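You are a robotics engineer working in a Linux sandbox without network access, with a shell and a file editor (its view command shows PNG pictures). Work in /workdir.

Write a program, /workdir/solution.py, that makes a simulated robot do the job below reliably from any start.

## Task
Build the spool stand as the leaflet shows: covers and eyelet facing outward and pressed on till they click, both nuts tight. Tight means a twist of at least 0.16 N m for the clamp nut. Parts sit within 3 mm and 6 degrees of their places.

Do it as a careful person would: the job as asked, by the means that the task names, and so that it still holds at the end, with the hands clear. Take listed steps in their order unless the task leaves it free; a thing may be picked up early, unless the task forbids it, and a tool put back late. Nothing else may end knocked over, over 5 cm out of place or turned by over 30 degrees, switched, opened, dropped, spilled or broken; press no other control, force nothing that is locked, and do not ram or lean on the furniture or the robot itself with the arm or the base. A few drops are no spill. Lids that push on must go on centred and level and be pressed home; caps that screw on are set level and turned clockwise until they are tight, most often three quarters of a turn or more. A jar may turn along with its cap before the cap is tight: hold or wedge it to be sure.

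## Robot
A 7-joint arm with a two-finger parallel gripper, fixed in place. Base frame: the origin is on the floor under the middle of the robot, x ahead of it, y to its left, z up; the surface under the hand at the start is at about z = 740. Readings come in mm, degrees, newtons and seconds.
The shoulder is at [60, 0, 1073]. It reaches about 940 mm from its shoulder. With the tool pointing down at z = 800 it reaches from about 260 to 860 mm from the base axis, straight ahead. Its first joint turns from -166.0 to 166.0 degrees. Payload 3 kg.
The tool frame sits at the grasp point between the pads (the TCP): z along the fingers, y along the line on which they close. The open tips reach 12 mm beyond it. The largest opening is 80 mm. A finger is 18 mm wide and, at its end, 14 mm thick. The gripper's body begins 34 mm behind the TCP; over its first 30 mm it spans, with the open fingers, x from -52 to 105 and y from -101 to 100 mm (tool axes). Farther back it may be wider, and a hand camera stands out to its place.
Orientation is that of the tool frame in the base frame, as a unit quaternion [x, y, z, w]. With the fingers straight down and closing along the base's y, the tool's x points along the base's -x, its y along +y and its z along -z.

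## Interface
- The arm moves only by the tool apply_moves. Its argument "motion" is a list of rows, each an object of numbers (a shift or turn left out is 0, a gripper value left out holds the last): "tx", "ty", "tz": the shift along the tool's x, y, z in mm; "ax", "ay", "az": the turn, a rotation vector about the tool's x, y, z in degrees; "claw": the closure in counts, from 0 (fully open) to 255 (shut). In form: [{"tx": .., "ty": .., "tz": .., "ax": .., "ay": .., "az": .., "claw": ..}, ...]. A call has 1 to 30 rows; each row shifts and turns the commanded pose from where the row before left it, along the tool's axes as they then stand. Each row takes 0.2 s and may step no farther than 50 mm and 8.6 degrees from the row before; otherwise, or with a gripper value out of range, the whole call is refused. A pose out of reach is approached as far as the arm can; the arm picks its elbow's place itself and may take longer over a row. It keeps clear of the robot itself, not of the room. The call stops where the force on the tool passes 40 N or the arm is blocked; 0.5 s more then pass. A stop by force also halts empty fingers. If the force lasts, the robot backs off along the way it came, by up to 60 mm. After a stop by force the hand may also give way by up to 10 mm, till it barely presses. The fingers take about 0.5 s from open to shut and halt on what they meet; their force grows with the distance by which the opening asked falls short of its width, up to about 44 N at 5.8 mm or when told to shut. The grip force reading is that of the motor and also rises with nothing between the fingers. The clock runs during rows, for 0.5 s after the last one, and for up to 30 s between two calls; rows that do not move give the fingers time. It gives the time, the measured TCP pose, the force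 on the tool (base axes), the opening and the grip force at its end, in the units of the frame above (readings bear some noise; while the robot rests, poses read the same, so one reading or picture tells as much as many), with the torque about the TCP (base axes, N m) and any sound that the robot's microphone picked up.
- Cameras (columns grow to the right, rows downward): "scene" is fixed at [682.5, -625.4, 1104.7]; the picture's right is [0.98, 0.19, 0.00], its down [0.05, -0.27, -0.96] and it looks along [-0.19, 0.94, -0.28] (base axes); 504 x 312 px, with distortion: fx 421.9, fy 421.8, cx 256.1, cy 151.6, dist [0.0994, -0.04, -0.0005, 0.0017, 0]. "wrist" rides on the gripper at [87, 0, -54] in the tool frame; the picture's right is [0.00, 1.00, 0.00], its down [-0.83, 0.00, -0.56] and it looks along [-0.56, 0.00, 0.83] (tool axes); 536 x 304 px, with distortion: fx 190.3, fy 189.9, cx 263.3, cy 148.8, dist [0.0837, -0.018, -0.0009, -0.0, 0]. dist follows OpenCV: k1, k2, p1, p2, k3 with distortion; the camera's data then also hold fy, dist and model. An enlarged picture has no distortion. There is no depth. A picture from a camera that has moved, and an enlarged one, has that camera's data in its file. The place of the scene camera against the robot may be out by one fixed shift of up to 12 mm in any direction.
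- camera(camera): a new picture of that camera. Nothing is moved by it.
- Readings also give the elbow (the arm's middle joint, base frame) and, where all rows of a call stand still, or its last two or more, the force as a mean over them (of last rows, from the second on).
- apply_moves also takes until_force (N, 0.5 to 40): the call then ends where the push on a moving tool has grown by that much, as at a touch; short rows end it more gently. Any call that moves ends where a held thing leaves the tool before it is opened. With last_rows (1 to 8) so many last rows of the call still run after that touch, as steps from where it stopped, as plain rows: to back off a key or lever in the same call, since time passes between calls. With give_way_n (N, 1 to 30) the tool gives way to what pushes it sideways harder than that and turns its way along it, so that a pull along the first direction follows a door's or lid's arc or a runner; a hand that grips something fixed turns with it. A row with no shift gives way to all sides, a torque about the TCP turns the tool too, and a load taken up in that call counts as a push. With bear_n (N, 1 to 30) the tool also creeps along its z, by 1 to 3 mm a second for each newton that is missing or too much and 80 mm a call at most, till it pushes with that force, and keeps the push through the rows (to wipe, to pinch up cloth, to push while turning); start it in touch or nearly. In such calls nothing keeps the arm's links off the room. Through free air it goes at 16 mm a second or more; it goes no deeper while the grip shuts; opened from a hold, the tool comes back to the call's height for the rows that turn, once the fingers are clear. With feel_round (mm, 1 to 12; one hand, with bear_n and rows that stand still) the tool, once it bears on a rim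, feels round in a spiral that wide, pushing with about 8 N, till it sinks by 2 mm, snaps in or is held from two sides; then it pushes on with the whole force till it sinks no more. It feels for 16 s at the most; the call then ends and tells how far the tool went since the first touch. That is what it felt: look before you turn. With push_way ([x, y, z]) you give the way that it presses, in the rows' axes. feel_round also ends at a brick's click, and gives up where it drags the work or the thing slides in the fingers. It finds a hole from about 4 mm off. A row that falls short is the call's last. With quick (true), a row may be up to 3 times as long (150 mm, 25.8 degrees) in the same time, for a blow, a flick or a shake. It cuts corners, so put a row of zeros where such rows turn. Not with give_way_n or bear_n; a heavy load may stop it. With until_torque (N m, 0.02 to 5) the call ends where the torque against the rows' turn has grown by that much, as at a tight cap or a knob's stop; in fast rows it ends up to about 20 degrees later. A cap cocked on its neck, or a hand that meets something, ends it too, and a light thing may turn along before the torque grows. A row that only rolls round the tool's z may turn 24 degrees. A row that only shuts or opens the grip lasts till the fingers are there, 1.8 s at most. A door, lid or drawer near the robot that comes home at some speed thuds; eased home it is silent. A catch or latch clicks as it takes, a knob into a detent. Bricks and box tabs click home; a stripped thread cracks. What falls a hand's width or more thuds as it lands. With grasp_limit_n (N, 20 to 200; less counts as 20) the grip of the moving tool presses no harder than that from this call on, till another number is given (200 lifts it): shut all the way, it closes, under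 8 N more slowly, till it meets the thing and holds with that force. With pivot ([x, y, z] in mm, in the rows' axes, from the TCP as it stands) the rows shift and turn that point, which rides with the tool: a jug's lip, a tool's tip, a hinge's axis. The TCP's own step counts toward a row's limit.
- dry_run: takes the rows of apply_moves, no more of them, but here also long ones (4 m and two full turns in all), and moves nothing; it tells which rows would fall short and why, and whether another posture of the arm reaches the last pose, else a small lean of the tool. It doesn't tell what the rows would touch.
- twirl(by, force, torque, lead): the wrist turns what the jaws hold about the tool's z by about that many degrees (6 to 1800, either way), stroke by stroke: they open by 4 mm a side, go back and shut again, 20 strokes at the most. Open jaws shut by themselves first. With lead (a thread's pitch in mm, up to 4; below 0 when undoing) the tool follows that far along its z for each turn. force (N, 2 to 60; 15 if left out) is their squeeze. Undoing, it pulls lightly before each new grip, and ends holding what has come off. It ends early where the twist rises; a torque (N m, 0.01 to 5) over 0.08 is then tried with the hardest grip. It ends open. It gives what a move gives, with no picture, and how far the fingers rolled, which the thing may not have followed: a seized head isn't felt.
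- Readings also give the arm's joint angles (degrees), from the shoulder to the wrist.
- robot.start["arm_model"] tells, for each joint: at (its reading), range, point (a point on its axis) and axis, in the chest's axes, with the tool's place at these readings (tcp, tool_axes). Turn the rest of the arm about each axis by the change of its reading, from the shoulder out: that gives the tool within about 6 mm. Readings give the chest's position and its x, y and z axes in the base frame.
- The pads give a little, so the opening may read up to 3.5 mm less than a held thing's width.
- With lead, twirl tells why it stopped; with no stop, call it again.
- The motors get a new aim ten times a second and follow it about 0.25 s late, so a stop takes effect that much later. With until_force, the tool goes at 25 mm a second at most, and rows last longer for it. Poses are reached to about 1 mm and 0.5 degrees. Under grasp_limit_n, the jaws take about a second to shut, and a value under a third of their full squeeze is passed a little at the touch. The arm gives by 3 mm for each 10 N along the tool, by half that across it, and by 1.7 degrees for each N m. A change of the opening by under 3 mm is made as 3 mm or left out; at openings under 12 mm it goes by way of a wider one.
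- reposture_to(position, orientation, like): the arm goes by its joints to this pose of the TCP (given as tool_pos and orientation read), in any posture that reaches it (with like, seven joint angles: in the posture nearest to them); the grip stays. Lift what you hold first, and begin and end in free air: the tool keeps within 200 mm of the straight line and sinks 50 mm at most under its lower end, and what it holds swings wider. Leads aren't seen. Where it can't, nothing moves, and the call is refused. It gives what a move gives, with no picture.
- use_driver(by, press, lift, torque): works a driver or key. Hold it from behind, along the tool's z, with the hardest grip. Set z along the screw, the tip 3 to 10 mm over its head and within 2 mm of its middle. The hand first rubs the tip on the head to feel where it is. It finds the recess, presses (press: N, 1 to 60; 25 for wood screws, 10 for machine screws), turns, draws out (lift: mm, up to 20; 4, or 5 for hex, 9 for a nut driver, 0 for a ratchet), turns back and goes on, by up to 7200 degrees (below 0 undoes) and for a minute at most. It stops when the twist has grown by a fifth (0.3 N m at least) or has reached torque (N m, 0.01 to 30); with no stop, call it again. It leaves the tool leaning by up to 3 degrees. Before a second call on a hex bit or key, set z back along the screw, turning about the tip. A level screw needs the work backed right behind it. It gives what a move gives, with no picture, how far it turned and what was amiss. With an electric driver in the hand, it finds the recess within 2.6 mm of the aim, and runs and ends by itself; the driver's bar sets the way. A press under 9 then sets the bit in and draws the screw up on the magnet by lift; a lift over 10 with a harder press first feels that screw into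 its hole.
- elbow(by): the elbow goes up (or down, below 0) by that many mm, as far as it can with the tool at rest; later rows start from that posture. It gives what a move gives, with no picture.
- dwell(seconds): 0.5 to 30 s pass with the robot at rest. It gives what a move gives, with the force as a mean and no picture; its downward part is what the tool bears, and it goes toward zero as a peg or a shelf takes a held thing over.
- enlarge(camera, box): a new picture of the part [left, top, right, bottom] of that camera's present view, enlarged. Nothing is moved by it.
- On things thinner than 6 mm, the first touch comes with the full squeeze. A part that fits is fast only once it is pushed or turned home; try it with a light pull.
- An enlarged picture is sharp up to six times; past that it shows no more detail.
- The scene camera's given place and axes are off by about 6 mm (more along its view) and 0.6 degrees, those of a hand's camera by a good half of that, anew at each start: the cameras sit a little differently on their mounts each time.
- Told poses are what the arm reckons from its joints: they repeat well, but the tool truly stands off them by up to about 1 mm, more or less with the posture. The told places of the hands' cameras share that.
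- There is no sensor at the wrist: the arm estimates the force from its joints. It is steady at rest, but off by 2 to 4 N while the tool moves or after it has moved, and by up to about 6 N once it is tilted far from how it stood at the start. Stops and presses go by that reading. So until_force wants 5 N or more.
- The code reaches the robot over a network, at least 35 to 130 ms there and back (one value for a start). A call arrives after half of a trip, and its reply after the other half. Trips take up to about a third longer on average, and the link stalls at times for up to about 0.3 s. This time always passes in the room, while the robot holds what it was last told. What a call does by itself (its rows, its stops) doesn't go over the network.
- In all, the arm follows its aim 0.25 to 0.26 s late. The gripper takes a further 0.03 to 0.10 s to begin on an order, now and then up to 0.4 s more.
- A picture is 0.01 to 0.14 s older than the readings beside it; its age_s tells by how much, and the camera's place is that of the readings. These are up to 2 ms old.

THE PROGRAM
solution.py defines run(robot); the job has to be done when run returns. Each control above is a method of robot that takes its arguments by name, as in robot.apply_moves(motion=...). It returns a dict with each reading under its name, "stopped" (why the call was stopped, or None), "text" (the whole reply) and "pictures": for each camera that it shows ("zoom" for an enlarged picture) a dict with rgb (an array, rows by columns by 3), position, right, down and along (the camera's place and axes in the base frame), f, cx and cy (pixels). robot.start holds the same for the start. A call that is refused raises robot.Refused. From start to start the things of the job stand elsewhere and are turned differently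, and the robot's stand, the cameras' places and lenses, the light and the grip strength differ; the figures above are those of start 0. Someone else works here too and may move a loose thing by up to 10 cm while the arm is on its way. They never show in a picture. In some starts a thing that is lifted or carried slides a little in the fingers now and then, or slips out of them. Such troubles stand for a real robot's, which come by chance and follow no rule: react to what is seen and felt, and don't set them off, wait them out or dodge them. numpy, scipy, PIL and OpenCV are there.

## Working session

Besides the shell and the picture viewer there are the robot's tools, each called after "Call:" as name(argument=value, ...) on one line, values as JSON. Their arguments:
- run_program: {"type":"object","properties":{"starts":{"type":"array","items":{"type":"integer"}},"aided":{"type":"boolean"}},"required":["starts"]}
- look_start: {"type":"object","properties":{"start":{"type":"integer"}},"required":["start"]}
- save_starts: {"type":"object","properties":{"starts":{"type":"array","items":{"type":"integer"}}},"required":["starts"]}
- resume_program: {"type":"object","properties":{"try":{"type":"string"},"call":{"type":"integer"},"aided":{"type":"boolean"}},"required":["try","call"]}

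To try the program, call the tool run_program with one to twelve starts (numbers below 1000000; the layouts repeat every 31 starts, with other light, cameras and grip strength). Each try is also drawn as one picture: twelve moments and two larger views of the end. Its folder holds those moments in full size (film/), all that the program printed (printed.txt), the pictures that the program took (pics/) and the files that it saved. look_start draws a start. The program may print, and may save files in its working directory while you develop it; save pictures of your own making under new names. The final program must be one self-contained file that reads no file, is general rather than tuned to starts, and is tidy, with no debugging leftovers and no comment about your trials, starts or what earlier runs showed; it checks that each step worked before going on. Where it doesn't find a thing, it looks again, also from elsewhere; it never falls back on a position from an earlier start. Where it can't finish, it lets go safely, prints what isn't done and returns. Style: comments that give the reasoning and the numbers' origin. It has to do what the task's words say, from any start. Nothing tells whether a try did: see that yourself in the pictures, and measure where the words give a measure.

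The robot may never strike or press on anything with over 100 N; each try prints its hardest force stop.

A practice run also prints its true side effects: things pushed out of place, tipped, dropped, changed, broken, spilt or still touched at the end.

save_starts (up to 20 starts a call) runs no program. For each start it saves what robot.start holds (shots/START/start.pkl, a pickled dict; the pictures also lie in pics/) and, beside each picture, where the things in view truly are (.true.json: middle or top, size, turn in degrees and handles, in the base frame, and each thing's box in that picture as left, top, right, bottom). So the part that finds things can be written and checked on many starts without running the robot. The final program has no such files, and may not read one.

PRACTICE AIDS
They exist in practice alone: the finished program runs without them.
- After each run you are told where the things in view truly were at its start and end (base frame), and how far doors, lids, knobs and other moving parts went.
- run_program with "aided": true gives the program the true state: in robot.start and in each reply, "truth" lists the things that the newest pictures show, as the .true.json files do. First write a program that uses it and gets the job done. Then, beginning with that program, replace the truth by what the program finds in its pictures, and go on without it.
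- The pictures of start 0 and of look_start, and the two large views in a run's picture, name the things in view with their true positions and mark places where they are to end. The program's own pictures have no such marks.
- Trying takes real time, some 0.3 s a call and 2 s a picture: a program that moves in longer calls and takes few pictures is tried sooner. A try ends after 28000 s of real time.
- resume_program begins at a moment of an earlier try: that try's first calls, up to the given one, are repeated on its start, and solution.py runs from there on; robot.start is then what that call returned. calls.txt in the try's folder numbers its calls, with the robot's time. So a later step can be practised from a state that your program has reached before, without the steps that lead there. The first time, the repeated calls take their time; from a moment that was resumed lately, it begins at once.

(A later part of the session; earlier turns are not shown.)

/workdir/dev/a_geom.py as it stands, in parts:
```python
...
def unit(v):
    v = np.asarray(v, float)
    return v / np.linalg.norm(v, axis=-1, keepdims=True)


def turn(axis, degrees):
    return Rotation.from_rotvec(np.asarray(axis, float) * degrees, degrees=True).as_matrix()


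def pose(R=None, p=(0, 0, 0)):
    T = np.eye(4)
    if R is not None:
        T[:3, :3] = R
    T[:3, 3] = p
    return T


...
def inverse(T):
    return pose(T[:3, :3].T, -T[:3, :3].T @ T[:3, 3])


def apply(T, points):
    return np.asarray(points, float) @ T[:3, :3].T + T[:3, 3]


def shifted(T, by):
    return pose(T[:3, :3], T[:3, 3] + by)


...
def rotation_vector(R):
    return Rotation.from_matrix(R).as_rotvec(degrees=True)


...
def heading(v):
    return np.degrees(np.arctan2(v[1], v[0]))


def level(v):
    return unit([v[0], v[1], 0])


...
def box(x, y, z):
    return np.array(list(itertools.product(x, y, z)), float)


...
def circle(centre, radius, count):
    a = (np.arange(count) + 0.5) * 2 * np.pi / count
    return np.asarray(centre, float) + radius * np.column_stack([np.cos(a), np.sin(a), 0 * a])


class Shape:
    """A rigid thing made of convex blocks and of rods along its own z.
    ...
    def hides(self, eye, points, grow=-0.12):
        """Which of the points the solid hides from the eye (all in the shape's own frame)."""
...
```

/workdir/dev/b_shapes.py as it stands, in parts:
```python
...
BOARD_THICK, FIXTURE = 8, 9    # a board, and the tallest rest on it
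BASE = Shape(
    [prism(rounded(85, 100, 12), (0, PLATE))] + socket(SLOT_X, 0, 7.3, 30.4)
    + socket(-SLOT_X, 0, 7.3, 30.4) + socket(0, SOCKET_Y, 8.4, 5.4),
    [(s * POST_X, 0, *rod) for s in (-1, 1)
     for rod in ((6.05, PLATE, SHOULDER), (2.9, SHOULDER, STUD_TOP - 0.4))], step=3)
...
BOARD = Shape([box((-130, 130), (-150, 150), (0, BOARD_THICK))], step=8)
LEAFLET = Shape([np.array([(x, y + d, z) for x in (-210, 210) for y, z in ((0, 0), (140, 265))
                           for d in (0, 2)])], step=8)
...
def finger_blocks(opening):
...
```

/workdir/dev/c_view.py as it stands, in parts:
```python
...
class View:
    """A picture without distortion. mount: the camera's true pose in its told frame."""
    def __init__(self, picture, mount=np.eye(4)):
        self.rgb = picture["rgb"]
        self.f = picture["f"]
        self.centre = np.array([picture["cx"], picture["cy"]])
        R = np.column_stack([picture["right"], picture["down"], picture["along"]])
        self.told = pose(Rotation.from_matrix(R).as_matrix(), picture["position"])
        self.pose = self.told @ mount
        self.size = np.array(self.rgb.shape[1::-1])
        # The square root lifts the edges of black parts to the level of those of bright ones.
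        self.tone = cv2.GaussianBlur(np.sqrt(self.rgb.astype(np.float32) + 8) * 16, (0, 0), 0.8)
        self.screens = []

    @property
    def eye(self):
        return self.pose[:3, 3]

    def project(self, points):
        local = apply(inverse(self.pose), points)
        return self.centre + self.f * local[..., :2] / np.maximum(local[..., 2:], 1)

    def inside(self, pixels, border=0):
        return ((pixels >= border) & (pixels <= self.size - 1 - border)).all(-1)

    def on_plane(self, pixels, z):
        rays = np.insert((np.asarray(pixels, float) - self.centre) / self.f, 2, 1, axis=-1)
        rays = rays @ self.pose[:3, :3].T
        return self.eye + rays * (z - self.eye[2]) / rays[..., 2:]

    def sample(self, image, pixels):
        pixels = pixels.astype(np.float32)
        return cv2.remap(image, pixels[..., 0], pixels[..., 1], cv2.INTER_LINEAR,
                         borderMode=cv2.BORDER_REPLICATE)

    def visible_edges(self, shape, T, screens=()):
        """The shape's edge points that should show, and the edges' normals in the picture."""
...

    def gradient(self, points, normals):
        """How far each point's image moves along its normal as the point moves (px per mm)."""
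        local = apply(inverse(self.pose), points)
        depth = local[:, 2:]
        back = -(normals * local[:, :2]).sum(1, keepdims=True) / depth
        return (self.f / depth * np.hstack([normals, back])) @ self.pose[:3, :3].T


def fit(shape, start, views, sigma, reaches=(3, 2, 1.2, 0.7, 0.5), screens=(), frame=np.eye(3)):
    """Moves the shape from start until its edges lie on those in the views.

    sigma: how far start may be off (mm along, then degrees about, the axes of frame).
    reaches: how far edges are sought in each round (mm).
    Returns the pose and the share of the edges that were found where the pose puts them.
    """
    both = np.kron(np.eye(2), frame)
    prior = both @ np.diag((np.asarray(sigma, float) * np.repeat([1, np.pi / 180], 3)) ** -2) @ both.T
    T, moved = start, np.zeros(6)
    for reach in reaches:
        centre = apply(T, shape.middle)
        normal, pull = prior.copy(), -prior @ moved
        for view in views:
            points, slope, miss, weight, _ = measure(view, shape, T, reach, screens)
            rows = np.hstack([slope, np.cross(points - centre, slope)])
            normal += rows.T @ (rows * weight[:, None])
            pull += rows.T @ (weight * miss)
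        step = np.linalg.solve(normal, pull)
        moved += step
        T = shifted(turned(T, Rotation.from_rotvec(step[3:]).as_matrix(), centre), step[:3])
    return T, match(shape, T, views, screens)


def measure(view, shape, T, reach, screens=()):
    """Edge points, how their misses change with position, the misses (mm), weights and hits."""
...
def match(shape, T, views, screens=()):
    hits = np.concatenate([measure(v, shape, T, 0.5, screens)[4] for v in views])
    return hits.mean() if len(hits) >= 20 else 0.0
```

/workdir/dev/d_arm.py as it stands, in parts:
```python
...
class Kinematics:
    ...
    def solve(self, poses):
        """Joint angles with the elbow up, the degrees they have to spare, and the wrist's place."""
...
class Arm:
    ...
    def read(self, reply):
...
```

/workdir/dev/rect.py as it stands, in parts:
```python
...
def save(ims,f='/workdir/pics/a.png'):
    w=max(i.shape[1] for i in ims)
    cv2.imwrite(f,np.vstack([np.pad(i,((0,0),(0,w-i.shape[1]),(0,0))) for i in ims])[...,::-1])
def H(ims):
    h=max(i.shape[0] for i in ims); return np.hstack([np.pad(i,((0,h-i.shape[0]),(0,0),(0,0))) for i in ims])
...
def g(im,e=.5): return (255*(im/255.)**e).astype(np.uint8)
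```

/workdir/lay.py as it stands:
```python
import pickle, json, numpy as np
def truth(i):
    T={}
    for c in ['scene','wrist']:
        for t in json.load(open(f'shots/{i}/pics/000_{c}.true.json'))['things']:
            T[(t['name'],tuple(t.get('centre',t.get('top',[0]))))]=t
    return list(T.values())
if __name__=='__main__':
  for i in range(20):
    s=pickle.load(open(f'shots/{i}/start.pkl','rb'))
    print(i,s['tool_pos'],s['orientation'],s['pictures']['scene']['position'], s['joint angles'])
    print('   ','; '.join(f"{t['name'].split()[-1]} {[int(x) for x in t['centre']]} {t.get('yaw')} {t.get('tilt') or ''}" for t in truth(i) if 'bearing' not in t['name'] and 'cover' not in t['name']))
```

View /workdir/pics/a.png

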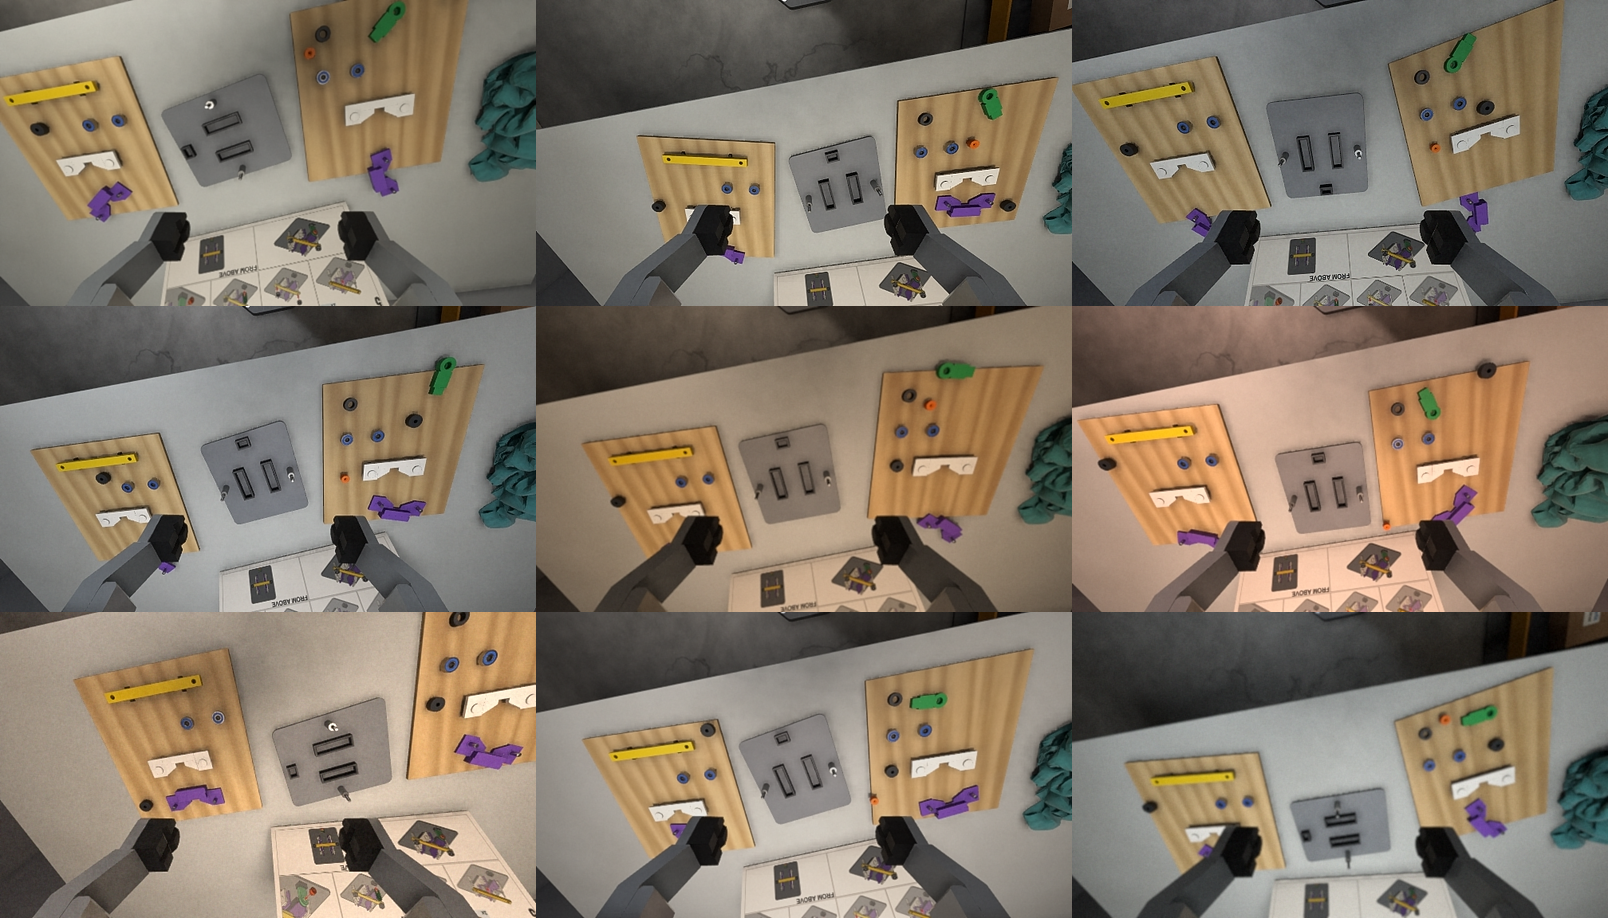

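```bash
cd /workdir/dev; cat > t_m.py <<'E'
import pickle,numpy as np,cv2
from rect import H,V,save,g
from c_view import *
from b_shapes import *
rows=[]
for i in (0,19):
    D=pickle.load(open(f'../runs/009_start{i}/survey.pkl','rb'))
    for T,op,pics in D['fingers'][:2]:
        F=Shape(finger_blocks(op),step=1)
        r=[]
        for p in pics:
            v=View(p); im=g(p['rgb'],.4).copy()
            for q in v.visible_edges(F,T)[1]: cv2.circle(im,tuple(np.round(q).astype(int)),1,(255,0,0),-1)
            r.append(im)
        rows.append(H(r)); print(op)
save(rows,'/workdir/pics/a.png')
import sys; sys.path.insert(0,'..'); import os; os.chdir('..')
from lay import truth
print([[t['foot_top_z'][0] for t in truth(i) if 'base' in t['name']] for i in range(20)])
print(sorted({t['name'] for i in range(20) for t in truth(i)}))
E
python3 t_m.py
```

```text
79.9
40.1
80.0
40.0
[[740.0], [740.0], [740.0], [740.0], [740.0], [740.0], [740.0], [740.0], [740.0], [740.0], [740.0], [740.0], [740.0], [740.0], [740.0], [740.0], [740.0], [740.0], [740.0], [740.0]]
['clamp bar', 'clamp nut', 'filament guide', 'guide eyelet', 'rail cover', 'roller bearing', 'roller rail', 'spool stand base', 'stand clamp board', 'stand rail board', 'teal t-shirt']
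```

View /workdir/pics/a.png

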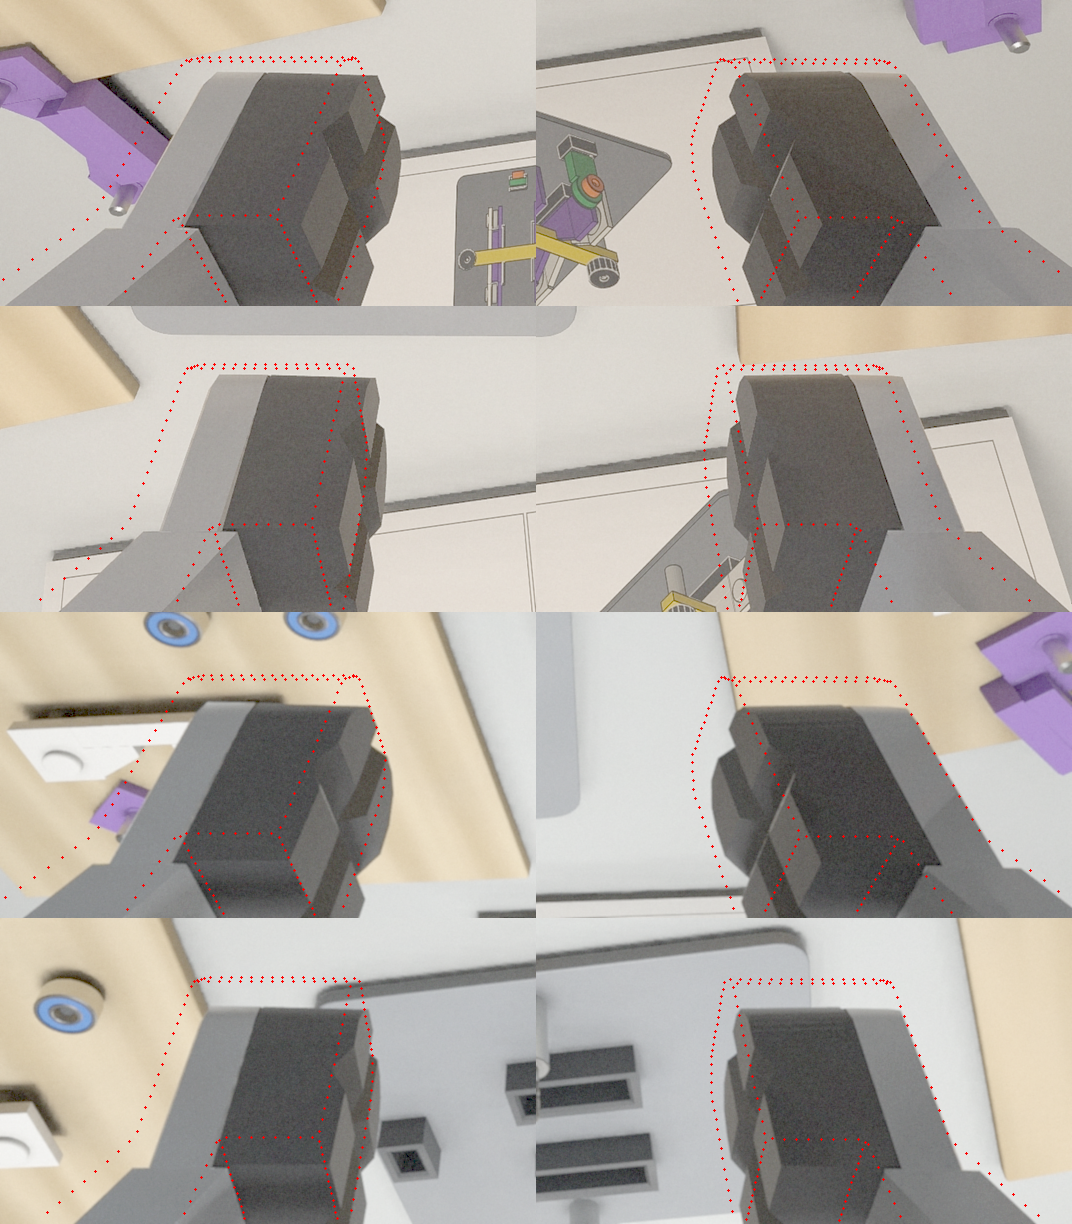

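```bash
cd /workdir/dev; cat > t_col.py <<'E'
import pickle,numpy as np,cv2,sys,os
from c_view import *
from b_shapes import *
sys.path.insert(0,'..'); 
def tr(i):
    os.chdir('..'); from lay import truth; t=truth(i); os.chdir('dev'); return t
def white(rgbs):
    px=np.vstack([r[::3,::3].reshape(-1,3) for r in rgbs]).astype(float)+1
    px=px[px.sum(1)>np.median(px.sum(1))]
    ch=np.log(px[:,[0,2]]/px[:,1:2])
    Hh,ex,ey=np.histogram2d(*ch.T,bins=80,range=[[-.4,.4]]*2)
    Hh=ndimage.gaussian_filter(Hh,2); i,j=np.unravel_index(Hh.argmax(),Hh.shape)
    near=np.linalg.norm(ch-(ex[i]+.005,ey[j]+.005),axis=1)<.04
    return np.median(px[near],0)
if __name__=='__main__':
  St={}
  for i in (0,1,2,3,4,5,13,16,17,19):
    D=pickle.load(open(f'../runs/009_start{i}/survey.pkl','rb'))
    w=white([v[1][0]['rgb'] for v in D['views']]); print(i,w)
    for T,pics in D['views']:
        for p in pics[1:]:
            v=View(p); hsv=cv2.cvtColor((cv2.GaussianBlur(p['rgb'],(0,0),1)/w).astype(np.float32),cv2.COLOR_RGB2HSV)
            for t in tr(i):
                c=np.array(t['centre']); R=turn(Z,t.get('yaw',0)); n=t['name']
                off={'clamp bar':(20,0,4),'clamp nut':(7,0,6),'filament guide':(0,0,5),'guide eyelet':(5.5,0,8),'rail cover':(25,-7,1),'roller bearing':(7.5,0,3.5),'roller rail':(0,-10,4),'spool stand base':(0,60,-19),'stand clamp board':(80,-130,0),'stand rail board':(80,100,0),'teal t-shirt':(0,0,20)}[n]
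                q=v.project(c+R@off)
                P=apply(inverse(T),(c+R@off)[None]); eye=apply(inverse(T),v.eye)
                if v.inside(q,5) and not Shape(finger_blocks(80),step=50).hides(eye,P,4)[0]: St.setdefault(n,[]).append(hsv[int(q[1]),int(q[0])])
  for n,a in St.items():
    print(n,len(a)); print(np.percentile(a,[3,15,50,85,97],axis=0).T.round(2))
E
python3 t_col.py
```

```text
0 [140. 134. 124.]
1 [155. 152. 143.]
2 [152. 150. 141.]
3 [135. 138. 137.]
4 [151. 153. 152.]
5 [167. 147. 125.]
13 [204. 171. 149.]
16 [193. 177. 158.]
17 [176. 170. 162.]
19 [157. 160. 158.]
roller bearing 133
[[5.3800e+00 3.3970e+01 2.2359e+02 2.2927e+02 3.1753e+02]
 [4.0000e-02 1.0000e-01 2.7000e-01 5.0000e-01 5.7000e-01]
 [5.3000e-01 6.2000e-01 9.1000e-01 1.1400e+00 1.3500e+00]]
spool stand base 44
[[2.2158e+02 2.2589e+02 2.3414e+02 2.4146e+02 2.5061e+02]
 [3.0000e-02 4.0000e-02 5.0000e-02 6.0000e-02 6.0000e-02]
 [7.4000e-01 7.7000e-01 8.5000e-01 9.0000e-01 9.3000e-01]]
clamp bar 32
[[47.92 48.32 49.02 52.26 54.56]
 [ 0.59  0.76  0.82  0.87  0.89]
 [ 1.16  1.24  1.31  1.36  1.43]]
rail cover 49
[[9.9500e+00 1.6640e+01 2.5100e+01 1.5081e+02 1.7989e+02]
 [1.0000e-02 2.0000e-02 3.0000e-02 4.0000e-02 8.0000e-02]
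 [1.2100e+00 1.3100e+00 1.3700e+00 1.4600e+00 1.5400e+00]]
clamp nut 66
[[1.2100e+01 2.4310e+01 2.3543e+02 3.1573e+02 3.5416e+02]
 [1.0000e-02 2.0000e-02 5.0000e-02 1.4000e-01 2.9000e-01]
 [1.9000e-01 2.5000e-01 4.1000e-01 6.2000e-01 7.0000e-01]]
stand clamp board 12
[[33.16 34.02 34.97 35.9  36.07]
 [ 0.37  0.37  0.39  0.4   0.41]
 [ 0.89  0.93  1.02  1.08  1.15]]
roller rail 26
[[264.39 264.71 265.5  266.35 267.08]
 [  0.53   0.55   0.57   0.58   0.59]
 [  0.94   0.98   1.02   1.05   1.11]]
filament guide 40
[[131.13 132.97 134.03 135.67 136.14]
 [  0.37   0.38   0.46   0.63   0.65]
 [  0.53   0.74   0.86   0.99   1.04]]
guide eyelet 27
[[16.44 18.01 21.77 31.37 32.78]
 [ 0.34  0.45  0.57  0.81  0.87]
 [ 0.78  0.99  1.17  1.4   1.43]]
stand rail board 7
[[33.32 33.54 33.89 34.57 34.59]
 [ 0.4   0.43  0.43  0.44  0.44]
 [ 1.03  1.06  1.1   1.14  1.21]]
```

```bash
cd /workdir/dev; python3 - <<'E'
import re
s=open('c_view.py').read()
s=s.replace('''        self.screens = []

    @property''','''        self.screens = []
        self.open = np.ones(self.rgb.shape[:2], np.uint8)

    def add_screen(self, shape, T, grow):
        """Notes a thing that stands in front of whatever is looked for."""
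        self.screens.append((shape, T, grow))
        for corners in shape.corners:
            outline = cv2.convexHull(self.project(apply(T, corners)).round().astype(np.int32))
            cv2.fillConvexPoly(self.open, outline, 0)
            width = 2 * grow * self.scale(apply(T, corners).mean(0))
            cv2.polylines(self.open, [outline], True, 0, int(np.clip(width, 1, 60)))

    def scale(self, point):
        return self.f / max(apply(inverse(self.pose), point)[2], 1)

    @property''')
s=s.replace('''    def gradient(self, points, normals):''','''    def edge_field(self, blur):
        """Per pixel: twice the edges' direction as a vector of up to 1, and 1 where it is seen."""
        gx, gy = (cv2.Sobel(self.tone, cv2.CV_32F, k, 1 - k) / 8 for k in (1, 0))
        xx, yy, xy = (gx * gx).sum(2), (gy * gy).sum(2), (gx * gy).sum(2)
        field = np.dstack([yy - xx, -2 * xy]) / (xx + yy + 40)[..., None] * self.open[..., None]
        return np.dstack([cv2.GaussianBlur(field, (0, 0), blur), self.open]).astype(np.float32)

    def gradient(self, points, normals):''')
s=s.replace('''def fit(shape''','''def scan(shape, rests, shifts, views, step):
    """Tries each of the poses rests at each of the shifts, which lie step apart.

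    Returns the best place for each pose, those first whose edges the views bear out best.
    """
    fields = [v.edge_field(max(1, 0.5 * step * v.scale(rests[0][:3, 3]))) for v in views]
    found = []
    for T in rests:
        total, seen, count = np.zeros(len(shifts)), np.zeros(len(shifts)), 0
        for view, field in zip(views, fields):
            local, along = shape.edges(apply(inverse(T), view.eye - shifts.mean(0)))
            some = np.linspace(0, len(local) - 1, min(len(local), 90)).astype(int)
            points = apply(T, local[some]) + shifts[:, None]
            pixels = view.project(points)
            run = unit(view.project(points + along[some] @ T[:3, :3].T) - pixels + 1e-9)
            twice = np.dstack([run[..., 0] ** 2 - run[..., 1] ** 2, 2 * run[..., 0] * run[..., 1]])
            here = view.sample(field, pixels) * view.inside(pixels)[..., None]
            total += (here[..., :2] * twice).sum((1, 2))
            seen += here[..., 2].sum(1)
            count += len(some)
        score = total / (seen + 0.2 * count)
        found.append((score.max(), shifted(T, shifts[score.argmax()])))
    return [T for _, T in sorted(found, key=lambda f: -f[0])]


def grid(reach, step, R=np.eye(3)):
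    """Level shifts, out to reach along the x and y of R."""
    x, y = (np.arange(-(r // step), r // step + 1) * step for r in np.broadcast_to(reach, 2))
    return box(x, y, (0,)) @ R.T


def fit(shape''')
open('c_view.py','w').write(s)
E
cat > e_find.py <<'E'
from b_shapes import *  # build:drop
from c_view import *  # build:drop


# ---------------------------------------------------------------- finding things

TABLE = 740    # the task's figure

# Hue, saturation and brightness after the table has been made a neutral grey of 1.
COLOURS = {
    "wood": ((28, 0.28, 0.45), (42, 0.6, 3)),
    "cloth": ((158, 0.3, 0.08), (205, 1, 3)),
    "rail": ((250, 0.3, 0.15), (290, 1, 3)),
    "guide": ((112, 0.25, 0.15), (153, 1, 3)),
    "bar": ((43, 0.55, 0.4), (62, 1, 3)),
    "eyelet": ((4, 0.55, 0.35), (27, 1, 3)),
    "bearing": ((210, 0.27, 0.2), (243, 1, 3))}


def table_colour(views):
    """The commonest tint among the brighter half of the pixels."""
    pixels = np.vstack([v.rgb[::3, ::3].reshape(-1, 3) for v in views]) + 1.0
    pixels = pixels[pixels.sum(1) > np.median(pixels.sum(1))]
    tint = np.log(pixels[:, ::2] / pixels[:, 1:2])
    counts, edges, _ = np.histogram2d(*tint.T, bins=80, range=[(-0.4, 0.4)] * 2)
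    peak = np.unravel_index(ndimage.gaussian_filter(counts, 2).argmax(), counts.shape)
    return np.median(pixels[np.linalg.norm(tint - edges[list(peak)], axis=1) < 0.04], axis=0)


def colour_mask(view, name, grey):
    rgb = (cv2.GaussianBlur(view.rgb, (0, 0), 0.8) / grey).astype(np.float32)
    hsv = cv2.cvtColor(rgb, cv2.COLOR_RGB2HSV)
    if name in COLOURS:
        mask = cv2.inRange(hsv, *COLOURS[name]) > 0
    else:
        # White and black depend on the lamp, so they are judged against 50 mm round about.
        size = int(np.clip(50 * view.scale(view.on_plane(view.size / 2, TABLE)), 9, 250))
        around = np.ones((size, size), np.uint8)
        if name == "cover":
            mask = rgb[..., 2] > 1.18 * cv2.morphologyEx(rgb[..., 2], cv2.MORPH_OPEN, around)
            mask &= (hsv[..., 1] < 0.17) & (hsv[..., 2] > 0.75)
        else:
            mask = rgb[..., 0] < 0.68 * cv2.morphologyEx(rgb[..., 0], cv2.MORPH_CLOSE, around)
            mask &= hsv[..., 1] < 0.33
    return (mask & (view.open > 0)).astype(np.uint8)


def blobs(views, name, grey, height, areas):
    """Middles of the patches of a colour that have such an area, the best seen ones first."""
    found = []
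    for view in views:
        outlines = cv2.findContours(colour_mask(view, name, grey), cv2.RETR_EXTERNAL,
                                    cv2.CHAIN_APPROX_NONE)[0]
        for pixels in (o[:, 0] for o in outlines if len(o) > 12):
            ground = view.on_plane(pixels, height)
            middle, sides, _ = cv2.minAreaRect(ground[:, :2].astype(np.float32))
            area = cv2.contourArea(ground[:, :2].astype(np.float32))
            if areas[0] < area < areas[1]:
                middle = np.r_[middle, height]
                clear = cv2.erode(view.open, np.ones((7, 7), np.uint8))[pixels[:, 1], pixels[:, 0]]
                whole = view.inside(pixels, 2).all() and clear.all()
                steep = unit(view.eye - middle)[2]
                found.append((whole + steep * min(view.scale(middle), 2) / 2, middle, view))
    return [f[1:] for f in sorted(found, key=lambda f: -f[0])]


def seeing(views, point, radius):
    return [v for v in views if v.inside(v.project(point), -0.5 * radius * v.scale(point))]


def best_fit(shape, starts, views, sigma, reaches):
    fits = [fit(shape, T, views, sigma, reaches) for T in starts]
    return max(fits, key=lambda f: f[1])


def find_boards(views, grey):
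    boards = []
    for middle, _ in blobs(views, "wood", grey, TABLE + BOARD_THICK, (25000, 100000)):
        if all(np.linalg.norm(middle - T[:3, 3]) > 150 for T in boards):
            near = seeing(views, middle, 200)
            rests = [pose(turn(Z, a), (*middle[:2], TABLE)) for a in range(0, 180, 4)]
            starts = scan(BOARD, rests, grid(60, 8), near, 8)[:2]
            T, quality = best_fit(BOARD, starts, near, (9, 9, 0.1, 0.01, 0.01, 4), (12, 8, 5, 3))
            print('board',T[:3,3].round(),heading(T[:,0]).round(),quality)  # build:drop
            boards.append(T)
    return boards
E
cat > t_find.py <<'E'
import pickle,sys,os,time
from e_find import *
from rect import H,V,save,g
from t_col import tr
F80=Shape(finger_blocks(80),step=50)
def load(i):
    D=pickle.load(open(f'../runs/009_start{i}/survey.pkl','rb')); full=[];tiles=[]
    for T,pics in D['views']:
        for k,p in enumerate(pics):
            v=View(p); v.add_screen(F80,T,4); (tiles if k else full).append(v)
    return D,full,tiles
if __name__=='__main__':
  rows=[]
  for i in (0,13,19,2):
    D,full,tiles=load(i); grey=table_colour(full); t=time.time()
    print(i,[(x['centre'],x['yaw']) for x in tr(i) if 'board' in x['name']])
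    find_boards(full,grey); print(time.time()-t)
    r=[]
    for v in (full[1],tiles[7],tiles[2]):
        im=np.zeros_like(v.rgb)+60*v.open[...,None]
        for n,c in dict(wood=(120,90,40),cloth=(0,200,200),rail=(200,0,255),guide=(0,255,0),bar=(255,255,0),eyelet=(255,100,0),bearing=(0,80,255),cover=(255,255,255),nut=(255,0,0)).items(): im[colour_mask(v,n,grey)>0]=c
        r.append(im)
    rows.append(H(r))
  save(rows)
E
python3 t_find.py
```

```text
0 [([700.0, 92.0, 748.0], -38.0)]
board [337. 465. 740.] 134.0 0.8186968838526912
board [701.  95. 740.] 142.0 0.8904494382022472
1.009019136428833
13 []
board [400. 536. 740.] 135.0 0.7808219178082192
board [753. 138. 740.] 131.0 0.853125
1.0175652503967285
19 [([375.0, 598.0, 748.0], -35.0)]
board [373. 600. 740.] 145.0 0.7507598784194529
board [785. 228. 740.] 129.0 0.7545454545454545
0.7474789619445801
2 [([734.0, 280.0, 748.0], -58.0), ([368.0, 643.0, 748.0], -46.0)]
board [360. 645. 740.] 134.0 0.7831325301204819
board [725. 285. 740.] 122.0 0.7239819004524887
0.9047262668609619
```

View /workdir/pics/a.png

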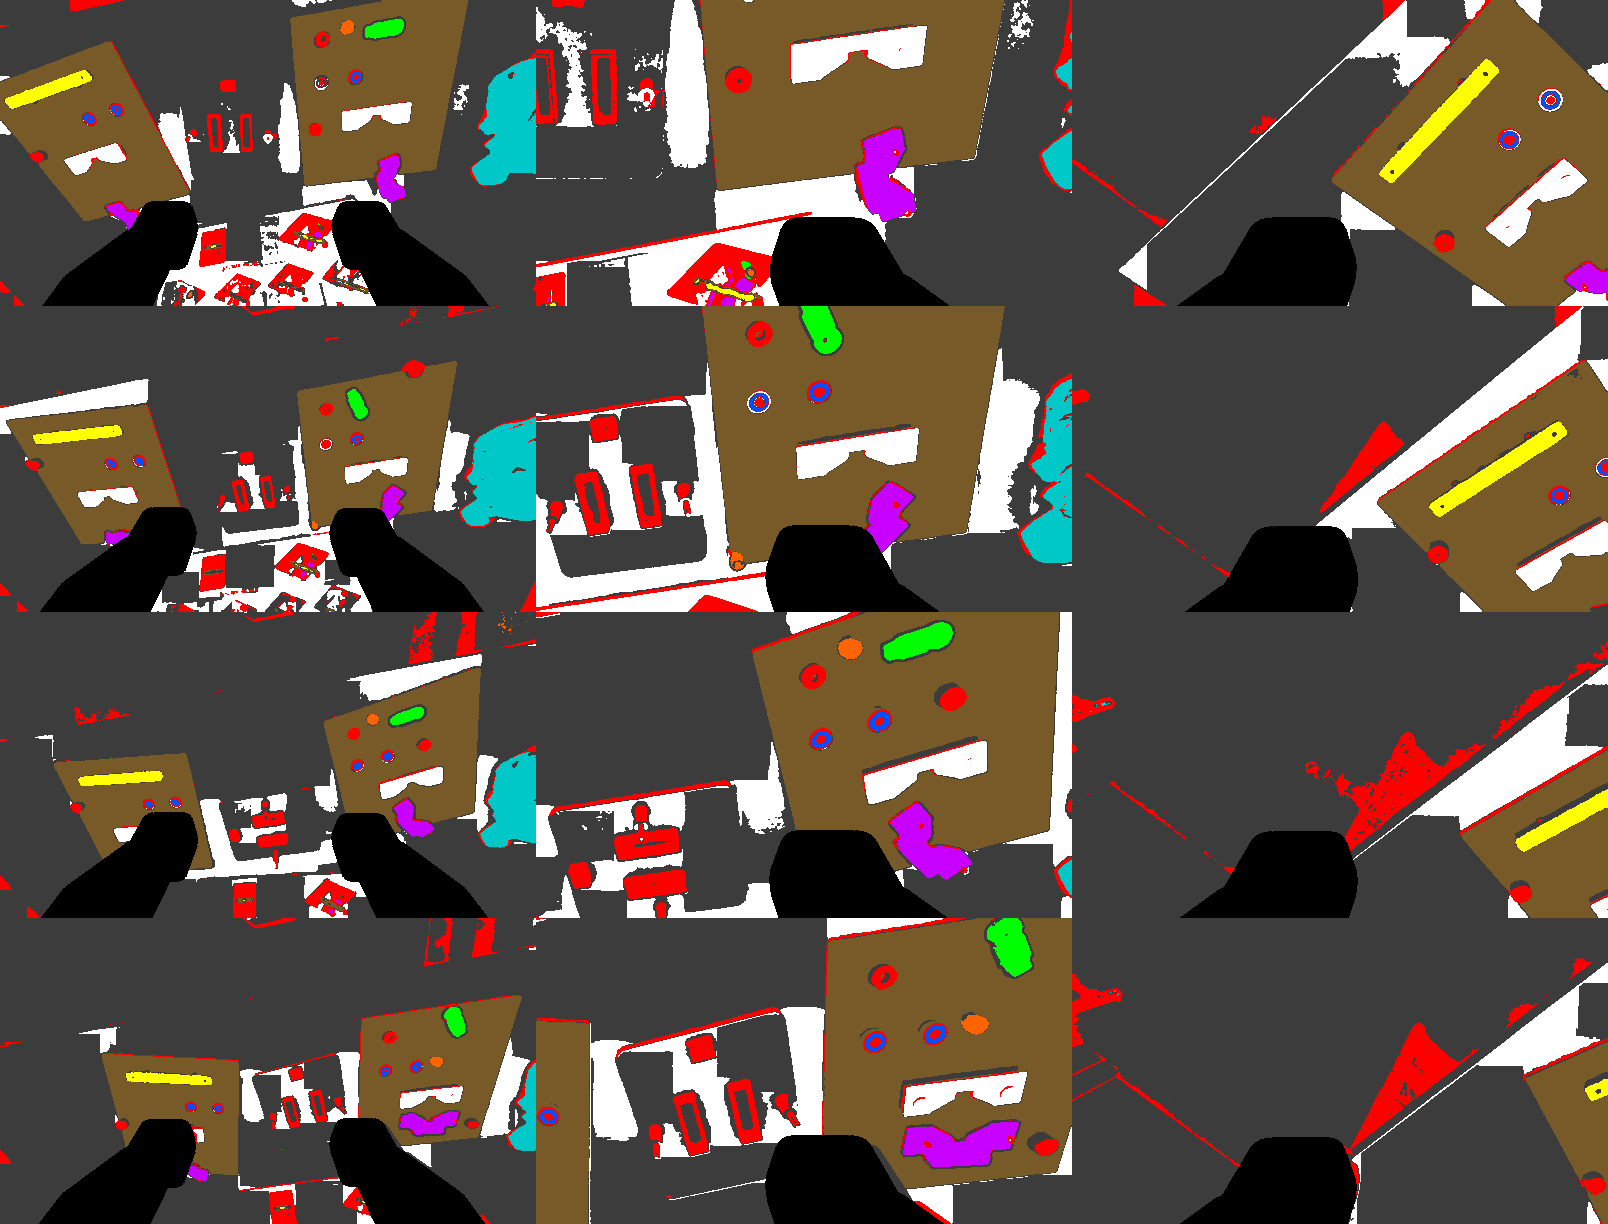

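```bash
cd /workdir/dev; grep -h -i "leaflet" ../runs/00[3-8]*/film/*.json ../runs/*/calls.txt 2>/dev/null | head -3; python3 - <<'E'
s=open('e_find.py').read()
s=s.replace('''            mask = rgb[..., 2] > 1.18 * cv2.morphologyEx(rgb[..., 2], cv2.MORPH_OPEN, around)
            mask &= (hsv[..., 1] < 0.17) & (hsv[..., 2] > 0.75)''','''            mask = (rgb > 1.13 * cv2.morphologyEx(rgb, cv2.MORPH_OPEN, around)).all(2)
            mask &= (hsv[..., 1] < 0.17) & (hsv[..., 2] > 0.85)''')
s+='''

def find_base(views, near, screens=()):
    rests = [pose(turn(Z, a), (*near[:2], TABLE)) for a in range(0, 360, 5)]
    views = seeing(views, near, 100)
    starts = scan(BASE, rests, grid(126, 7), views, 7)[:3]
    starts += [T @ pose(turn(Z, 180)) for T in starts[:1]]
    return best_fit(BASE, starts, views, (8, 8, 0.1, 0.01, 0.01, 4), (8, 6, 4, 3, 2))


def find_leaflet(views, near, facing):
    rests = [pose(turn(Z, facing + a), (*near[:2], TABLE)) for a in range(-24, 25, 2)]
    starts = scan(LEAFLET, rests, grid((160, 88), 8, turn(Z, facing)), views, 8)[:3]
    return best_fit(LEAFLET, starts, views, (8, 8, 0.1, 0.01, 0.01, 3), (10, 7, 5, 3))


def calibrate(views, things, mount):
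    """The hand camera's true pose on its mount, from level things seen from several sides.

    things: [shape, pose] pairs; their places and headings are corrected along with it.
    """
    count = 6 + 3 * len(things)
    # The task's figures for the mount's error, 3.5 mm and 0.35 degrees, hold it loosely.
    prior = np.r_[np.repeat([3.5, np.radians(0.35)], 3), np.tile([20, 20, 0.2], len(things))] ** -2
    for reach in (9, 7, 5, 4, 3, 2, 1.5, 1, 0.7, 0.7):
        normal, pull = np.diag(prior), np.zeros(count)
        pull[:6] = -prior[:6] * np.r_[mount[:3, 3], np.radians(rotation_vector(mount[:3, :3]))]
        for view in views:
            view.pose = view.told @ mount
            for i, (shape, T) in enumerate(things):
                points, slope, miss, weight, _ = measure(view, shape, T, reach)
                rows = np.zeros((len(miss), count))
                rows[:, :3] = -slope @ view.pose[:3, :3]
                rows[:, 3:6] = -np.cross(points - view.eye, slope) @ view.pose[:3, :3]
                rows[:, 6 + 3 * i:8 + 3 * i] = slope[:, :2]
                rows[:, 8 + 3 * i] = np.cross(points - T[:3, 3], slope)[:, 2]
                normal += rows.T @ (rows * weight[:, None])
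                pull += rows.T @ (weight * miss)
        step = np.linalg.solve(normal, pull)
        mount = mount @ pose(turn(np.degrees(step[3:6]), 1), step[:3])
        for thing, (x, y, a) in zip(things, step[6:].reshape(-1, 3)):
            thing[1] = shifted(thing[1] @ pose(turn(Z, np.degrees(a))), (x, y, 0))
    for view in views:
        view.pose = view.told @ mount
    return mount
'''
open('e_find.py','w').write(s)
E
cat > t_find2.py <<'E'
from t_find import *
def overlay(v,L,sc=1):
    im=cv2.resize(g(v.rgb,.7),None,fx=sc,fy=sc,interpolation=cv2.INTER_CUBIC)
    for S,T in L:
        for p in v.visible_edges(S,T)[1]: cv2.circle(im,tuple(np.round((p+.5)*sc-.5).astype(int)),1 if sc>1 else 0,(255,0,0),-1)
    return im
if __name__=='__main__':
  rows=[];out={}
  for i in (0,1,2,3,4,5,13,16,17,19):
    D,full,tiles=load(i); grey=table_colour(full); t=time.time()
    print(i,[(x['centre'],x['yaw']) for x in tr(i) if 'board' in x['name'] or 'base' in x['name']])
    B=find_boards(full,grey); mid=np.mean([b[:3,3] for b in B],0)
    T,q=find_base(full,mid); print(' base',T[:3,3].round(1),heading(T[:,0]).round(1),q,time.time()-t)
    th=[[BASE,T]]+[[BOARD,b] for b in B]
    m=calibrate(full+tiles,th,np.eye(4)); T=th[0][1]
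    print(' mount',m[:3,3].round(2),rotation_vector(m[:3,:3]).round(2),' base',T[:3,3].round(1),heading(T[:,0]).round(1),match(BASE,T,tiles),time.time()-t)
    row=B[0][:3,3]-B[1][:3,3]; out_=level(np.cross(Z,row)); out_*=np.sign(out_@mid)
    L,q=find_leaflet(full,mid+150*out_,heading(out_)-90); print(' leaflet',L[:3,3].round(),heading(L[:,0]).round(1),q,'base in leaflet',apply(inverse(L),T[:3,3]).round(),time.time()-t)
    rows.append(overlay(full[1],th+[[LEAFLET,L]])); out[i]=(m,[x[1] for x in th],L)
  save([H(rows[k:k+3]) for k in (0,3,6)]); pickle.dump(out,open('fit1.pkl','wb'))
E
python3 t_find2.py | grep -v ^board
```

```text
0 [([524.0, 289.0, 767.0], -55.0), ([700.0, 92.0, 748.0], -38.0)]
 base [524.1 291.9 739.5] -55.2 0.6161361487551213 7.641897439956665
 mount [-1.88  1.26  0.18] [ 0.22 -0.05 -0.05]  base [525.5 290.7 739.5] -54.9 0.6726328977984607 9.714725255966187
 leaflet [664. 443. 740.] -41.1 0.991304347826087 base in leaflet [  -4. -206.   -1.] 10.82615852355957
1 [([532.0, 293.0, 767.0], 54.0), ([326.0, 466.0, 748.0], -45.0)]
 base [531.9 294.4 739. ] 54.5 0.48606713109563016 6.049793004989624
 mount [-6.6  -0.16 -3.67] [-0.13 -0.59  1.09]  base [538.3 285.  739. ] 53.2 0.6836390864844627 7.13430118560791
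 leaflet [694. 436. 740.] -40.0 0.9481481481481482 base in leaflet [ -22. -216.   -1.] 8.123284816741943
2 [([548.0, 478.0, 767.0], -39.0), ([734.0, 280.0, 748.0], -58.0), ([368.0, 643.0, 748.0], -46.0)]
 base [538.4 479.7 740. ] -38.2 0.558601134215501 6.137847185134888
 mount [-0.3   4.9  -0.99] [-0.05 -0.26 -0.19]  base [546.3 483.7 740. ] -39.0 0.7859769551360628 7.0605738162994385
 leaflet [690. 651. 740.] -43.5 0.9745762711864406 base in leaflet [  11. -220.   -0.] 8.083253622055054
3 [([539.0, 340.0, 767.0], 131.0), ([696.0, 126.0, 748.0], -45.0)]
 base [532.4 338.5 740.7] 130.1 0.463855421686747 6.507488489151001
 mount [-1.74  3.37  3.57] [-0.22  0.13 -0.08]  base [539.7 341.  740.7] 131.0 0.7595158744079986 7.720638751983643
 leaflet [670. 496. 740.] -49.0 1.0 base in leaflet [  32. -200.    1.] 9.090501546859741
4 [([562.0, 380.0, 767.0], -36.0), ([372.0, 564.0, 748.0], -48.0)]
 base [564.6 374.4 739.2] -36.0 0.41342441342441344 6.537665367126465
 mount [-4.51 -3.03 -3.4 ] [-0.62  0.25  0.08]  base [566.7 376.2 739.2] -36.7 0.6066833452466047 7.684182643890381
 leaflet [685. 578. 740.] -36.4 0.7131782945736435 base in leaflet [  24. -233.   -1.] 8.739992141723633
5 [([569.0, 380.0, 767.0], -43.0)]
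 base [570.6 378.2 739.1] -43.0 0.6241791044776119 5.959705829620361
 mount [-0.12 -1.01 -1.5 ] [-0.16  0.18  0.02]  base [570.3 379.8 739.1] -42.7 0.6887513651255915 6.96436882019043
 leaflet [740. 543. 740.] -40.1 0.9913793103448276 base in leaflet [ -24. -234.   -1.] 8.042603969573975
13 [([596.0, 391.0, 767.0], -46.0)]
 base [596.6 393.5 739.4] -45.8 0.6501640322099612 6.5432353019714355
 mount [ 0.41 -1.84 -0.61] [-0.15 -0.08  0.2 ]  base [596.6 393.1 739.4] -46.0 0.7440523394131642 7.558677673339844
 leaflet [725. 471. 740.] -41.5 0.7522123893805309 base in leaflet [ -45. -144.   -1.] 8.637642621994019
16 [([435.0, 471.0, 767.0], 53.0), ([592.0, 227.0, 748.0], -45.0)]
 base [435.  467.8 740.6] 53.2 0.5500352360817478 5.825845956802368
 mount [0.24 5.27 4.48] [ 0.29 -0.12  0.27]  base [439.4 470.  740.6] 52.4 0.7785345232503523 6.868865728378296
 leaflet [508. 629. 740.] -50.4 0.785 base in leaflet [  79. -154.    1.] 7.89098858833313
17 [([547.0, 373.0, 767.0], -35.0), ([355.0, 564.0, 748.0], -45.0)]
 base [543.5 370.3 739.1] -35.5 0.6220566318926974 5.775758981704712
 mount [ 0.48  2.   -1.82] [-0.21  0.26 -0.25]  base [545.4 375.5 739.1] -35.3 0.7016348773841962 6.996180057525635
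 leaflet [671. 542. 740.] -41.1 0.7209302325581395 base in leaflet [  15. -208.   -1.] 8.10122561454773
19 [([637.0, 464.0, 767.0], 45.0), ([375.0, 598.0, 748.0], -35.0)]
 base [638.1 467.6 739.9] 46.4 0.5741974560872198 6.601974010467529
 mount [-1.03 -0.03 -0.02] [ 0.23 -0.11 -0.  ]  base [638.6 464.9 739.9] 45.4 0.6286388670338316 7.737677335739136
 leaflet [750. 584. 740.] -50.8 0.9906542056074766 base in leaflet [  22. -162.   -0.] 8.845046520233154
```

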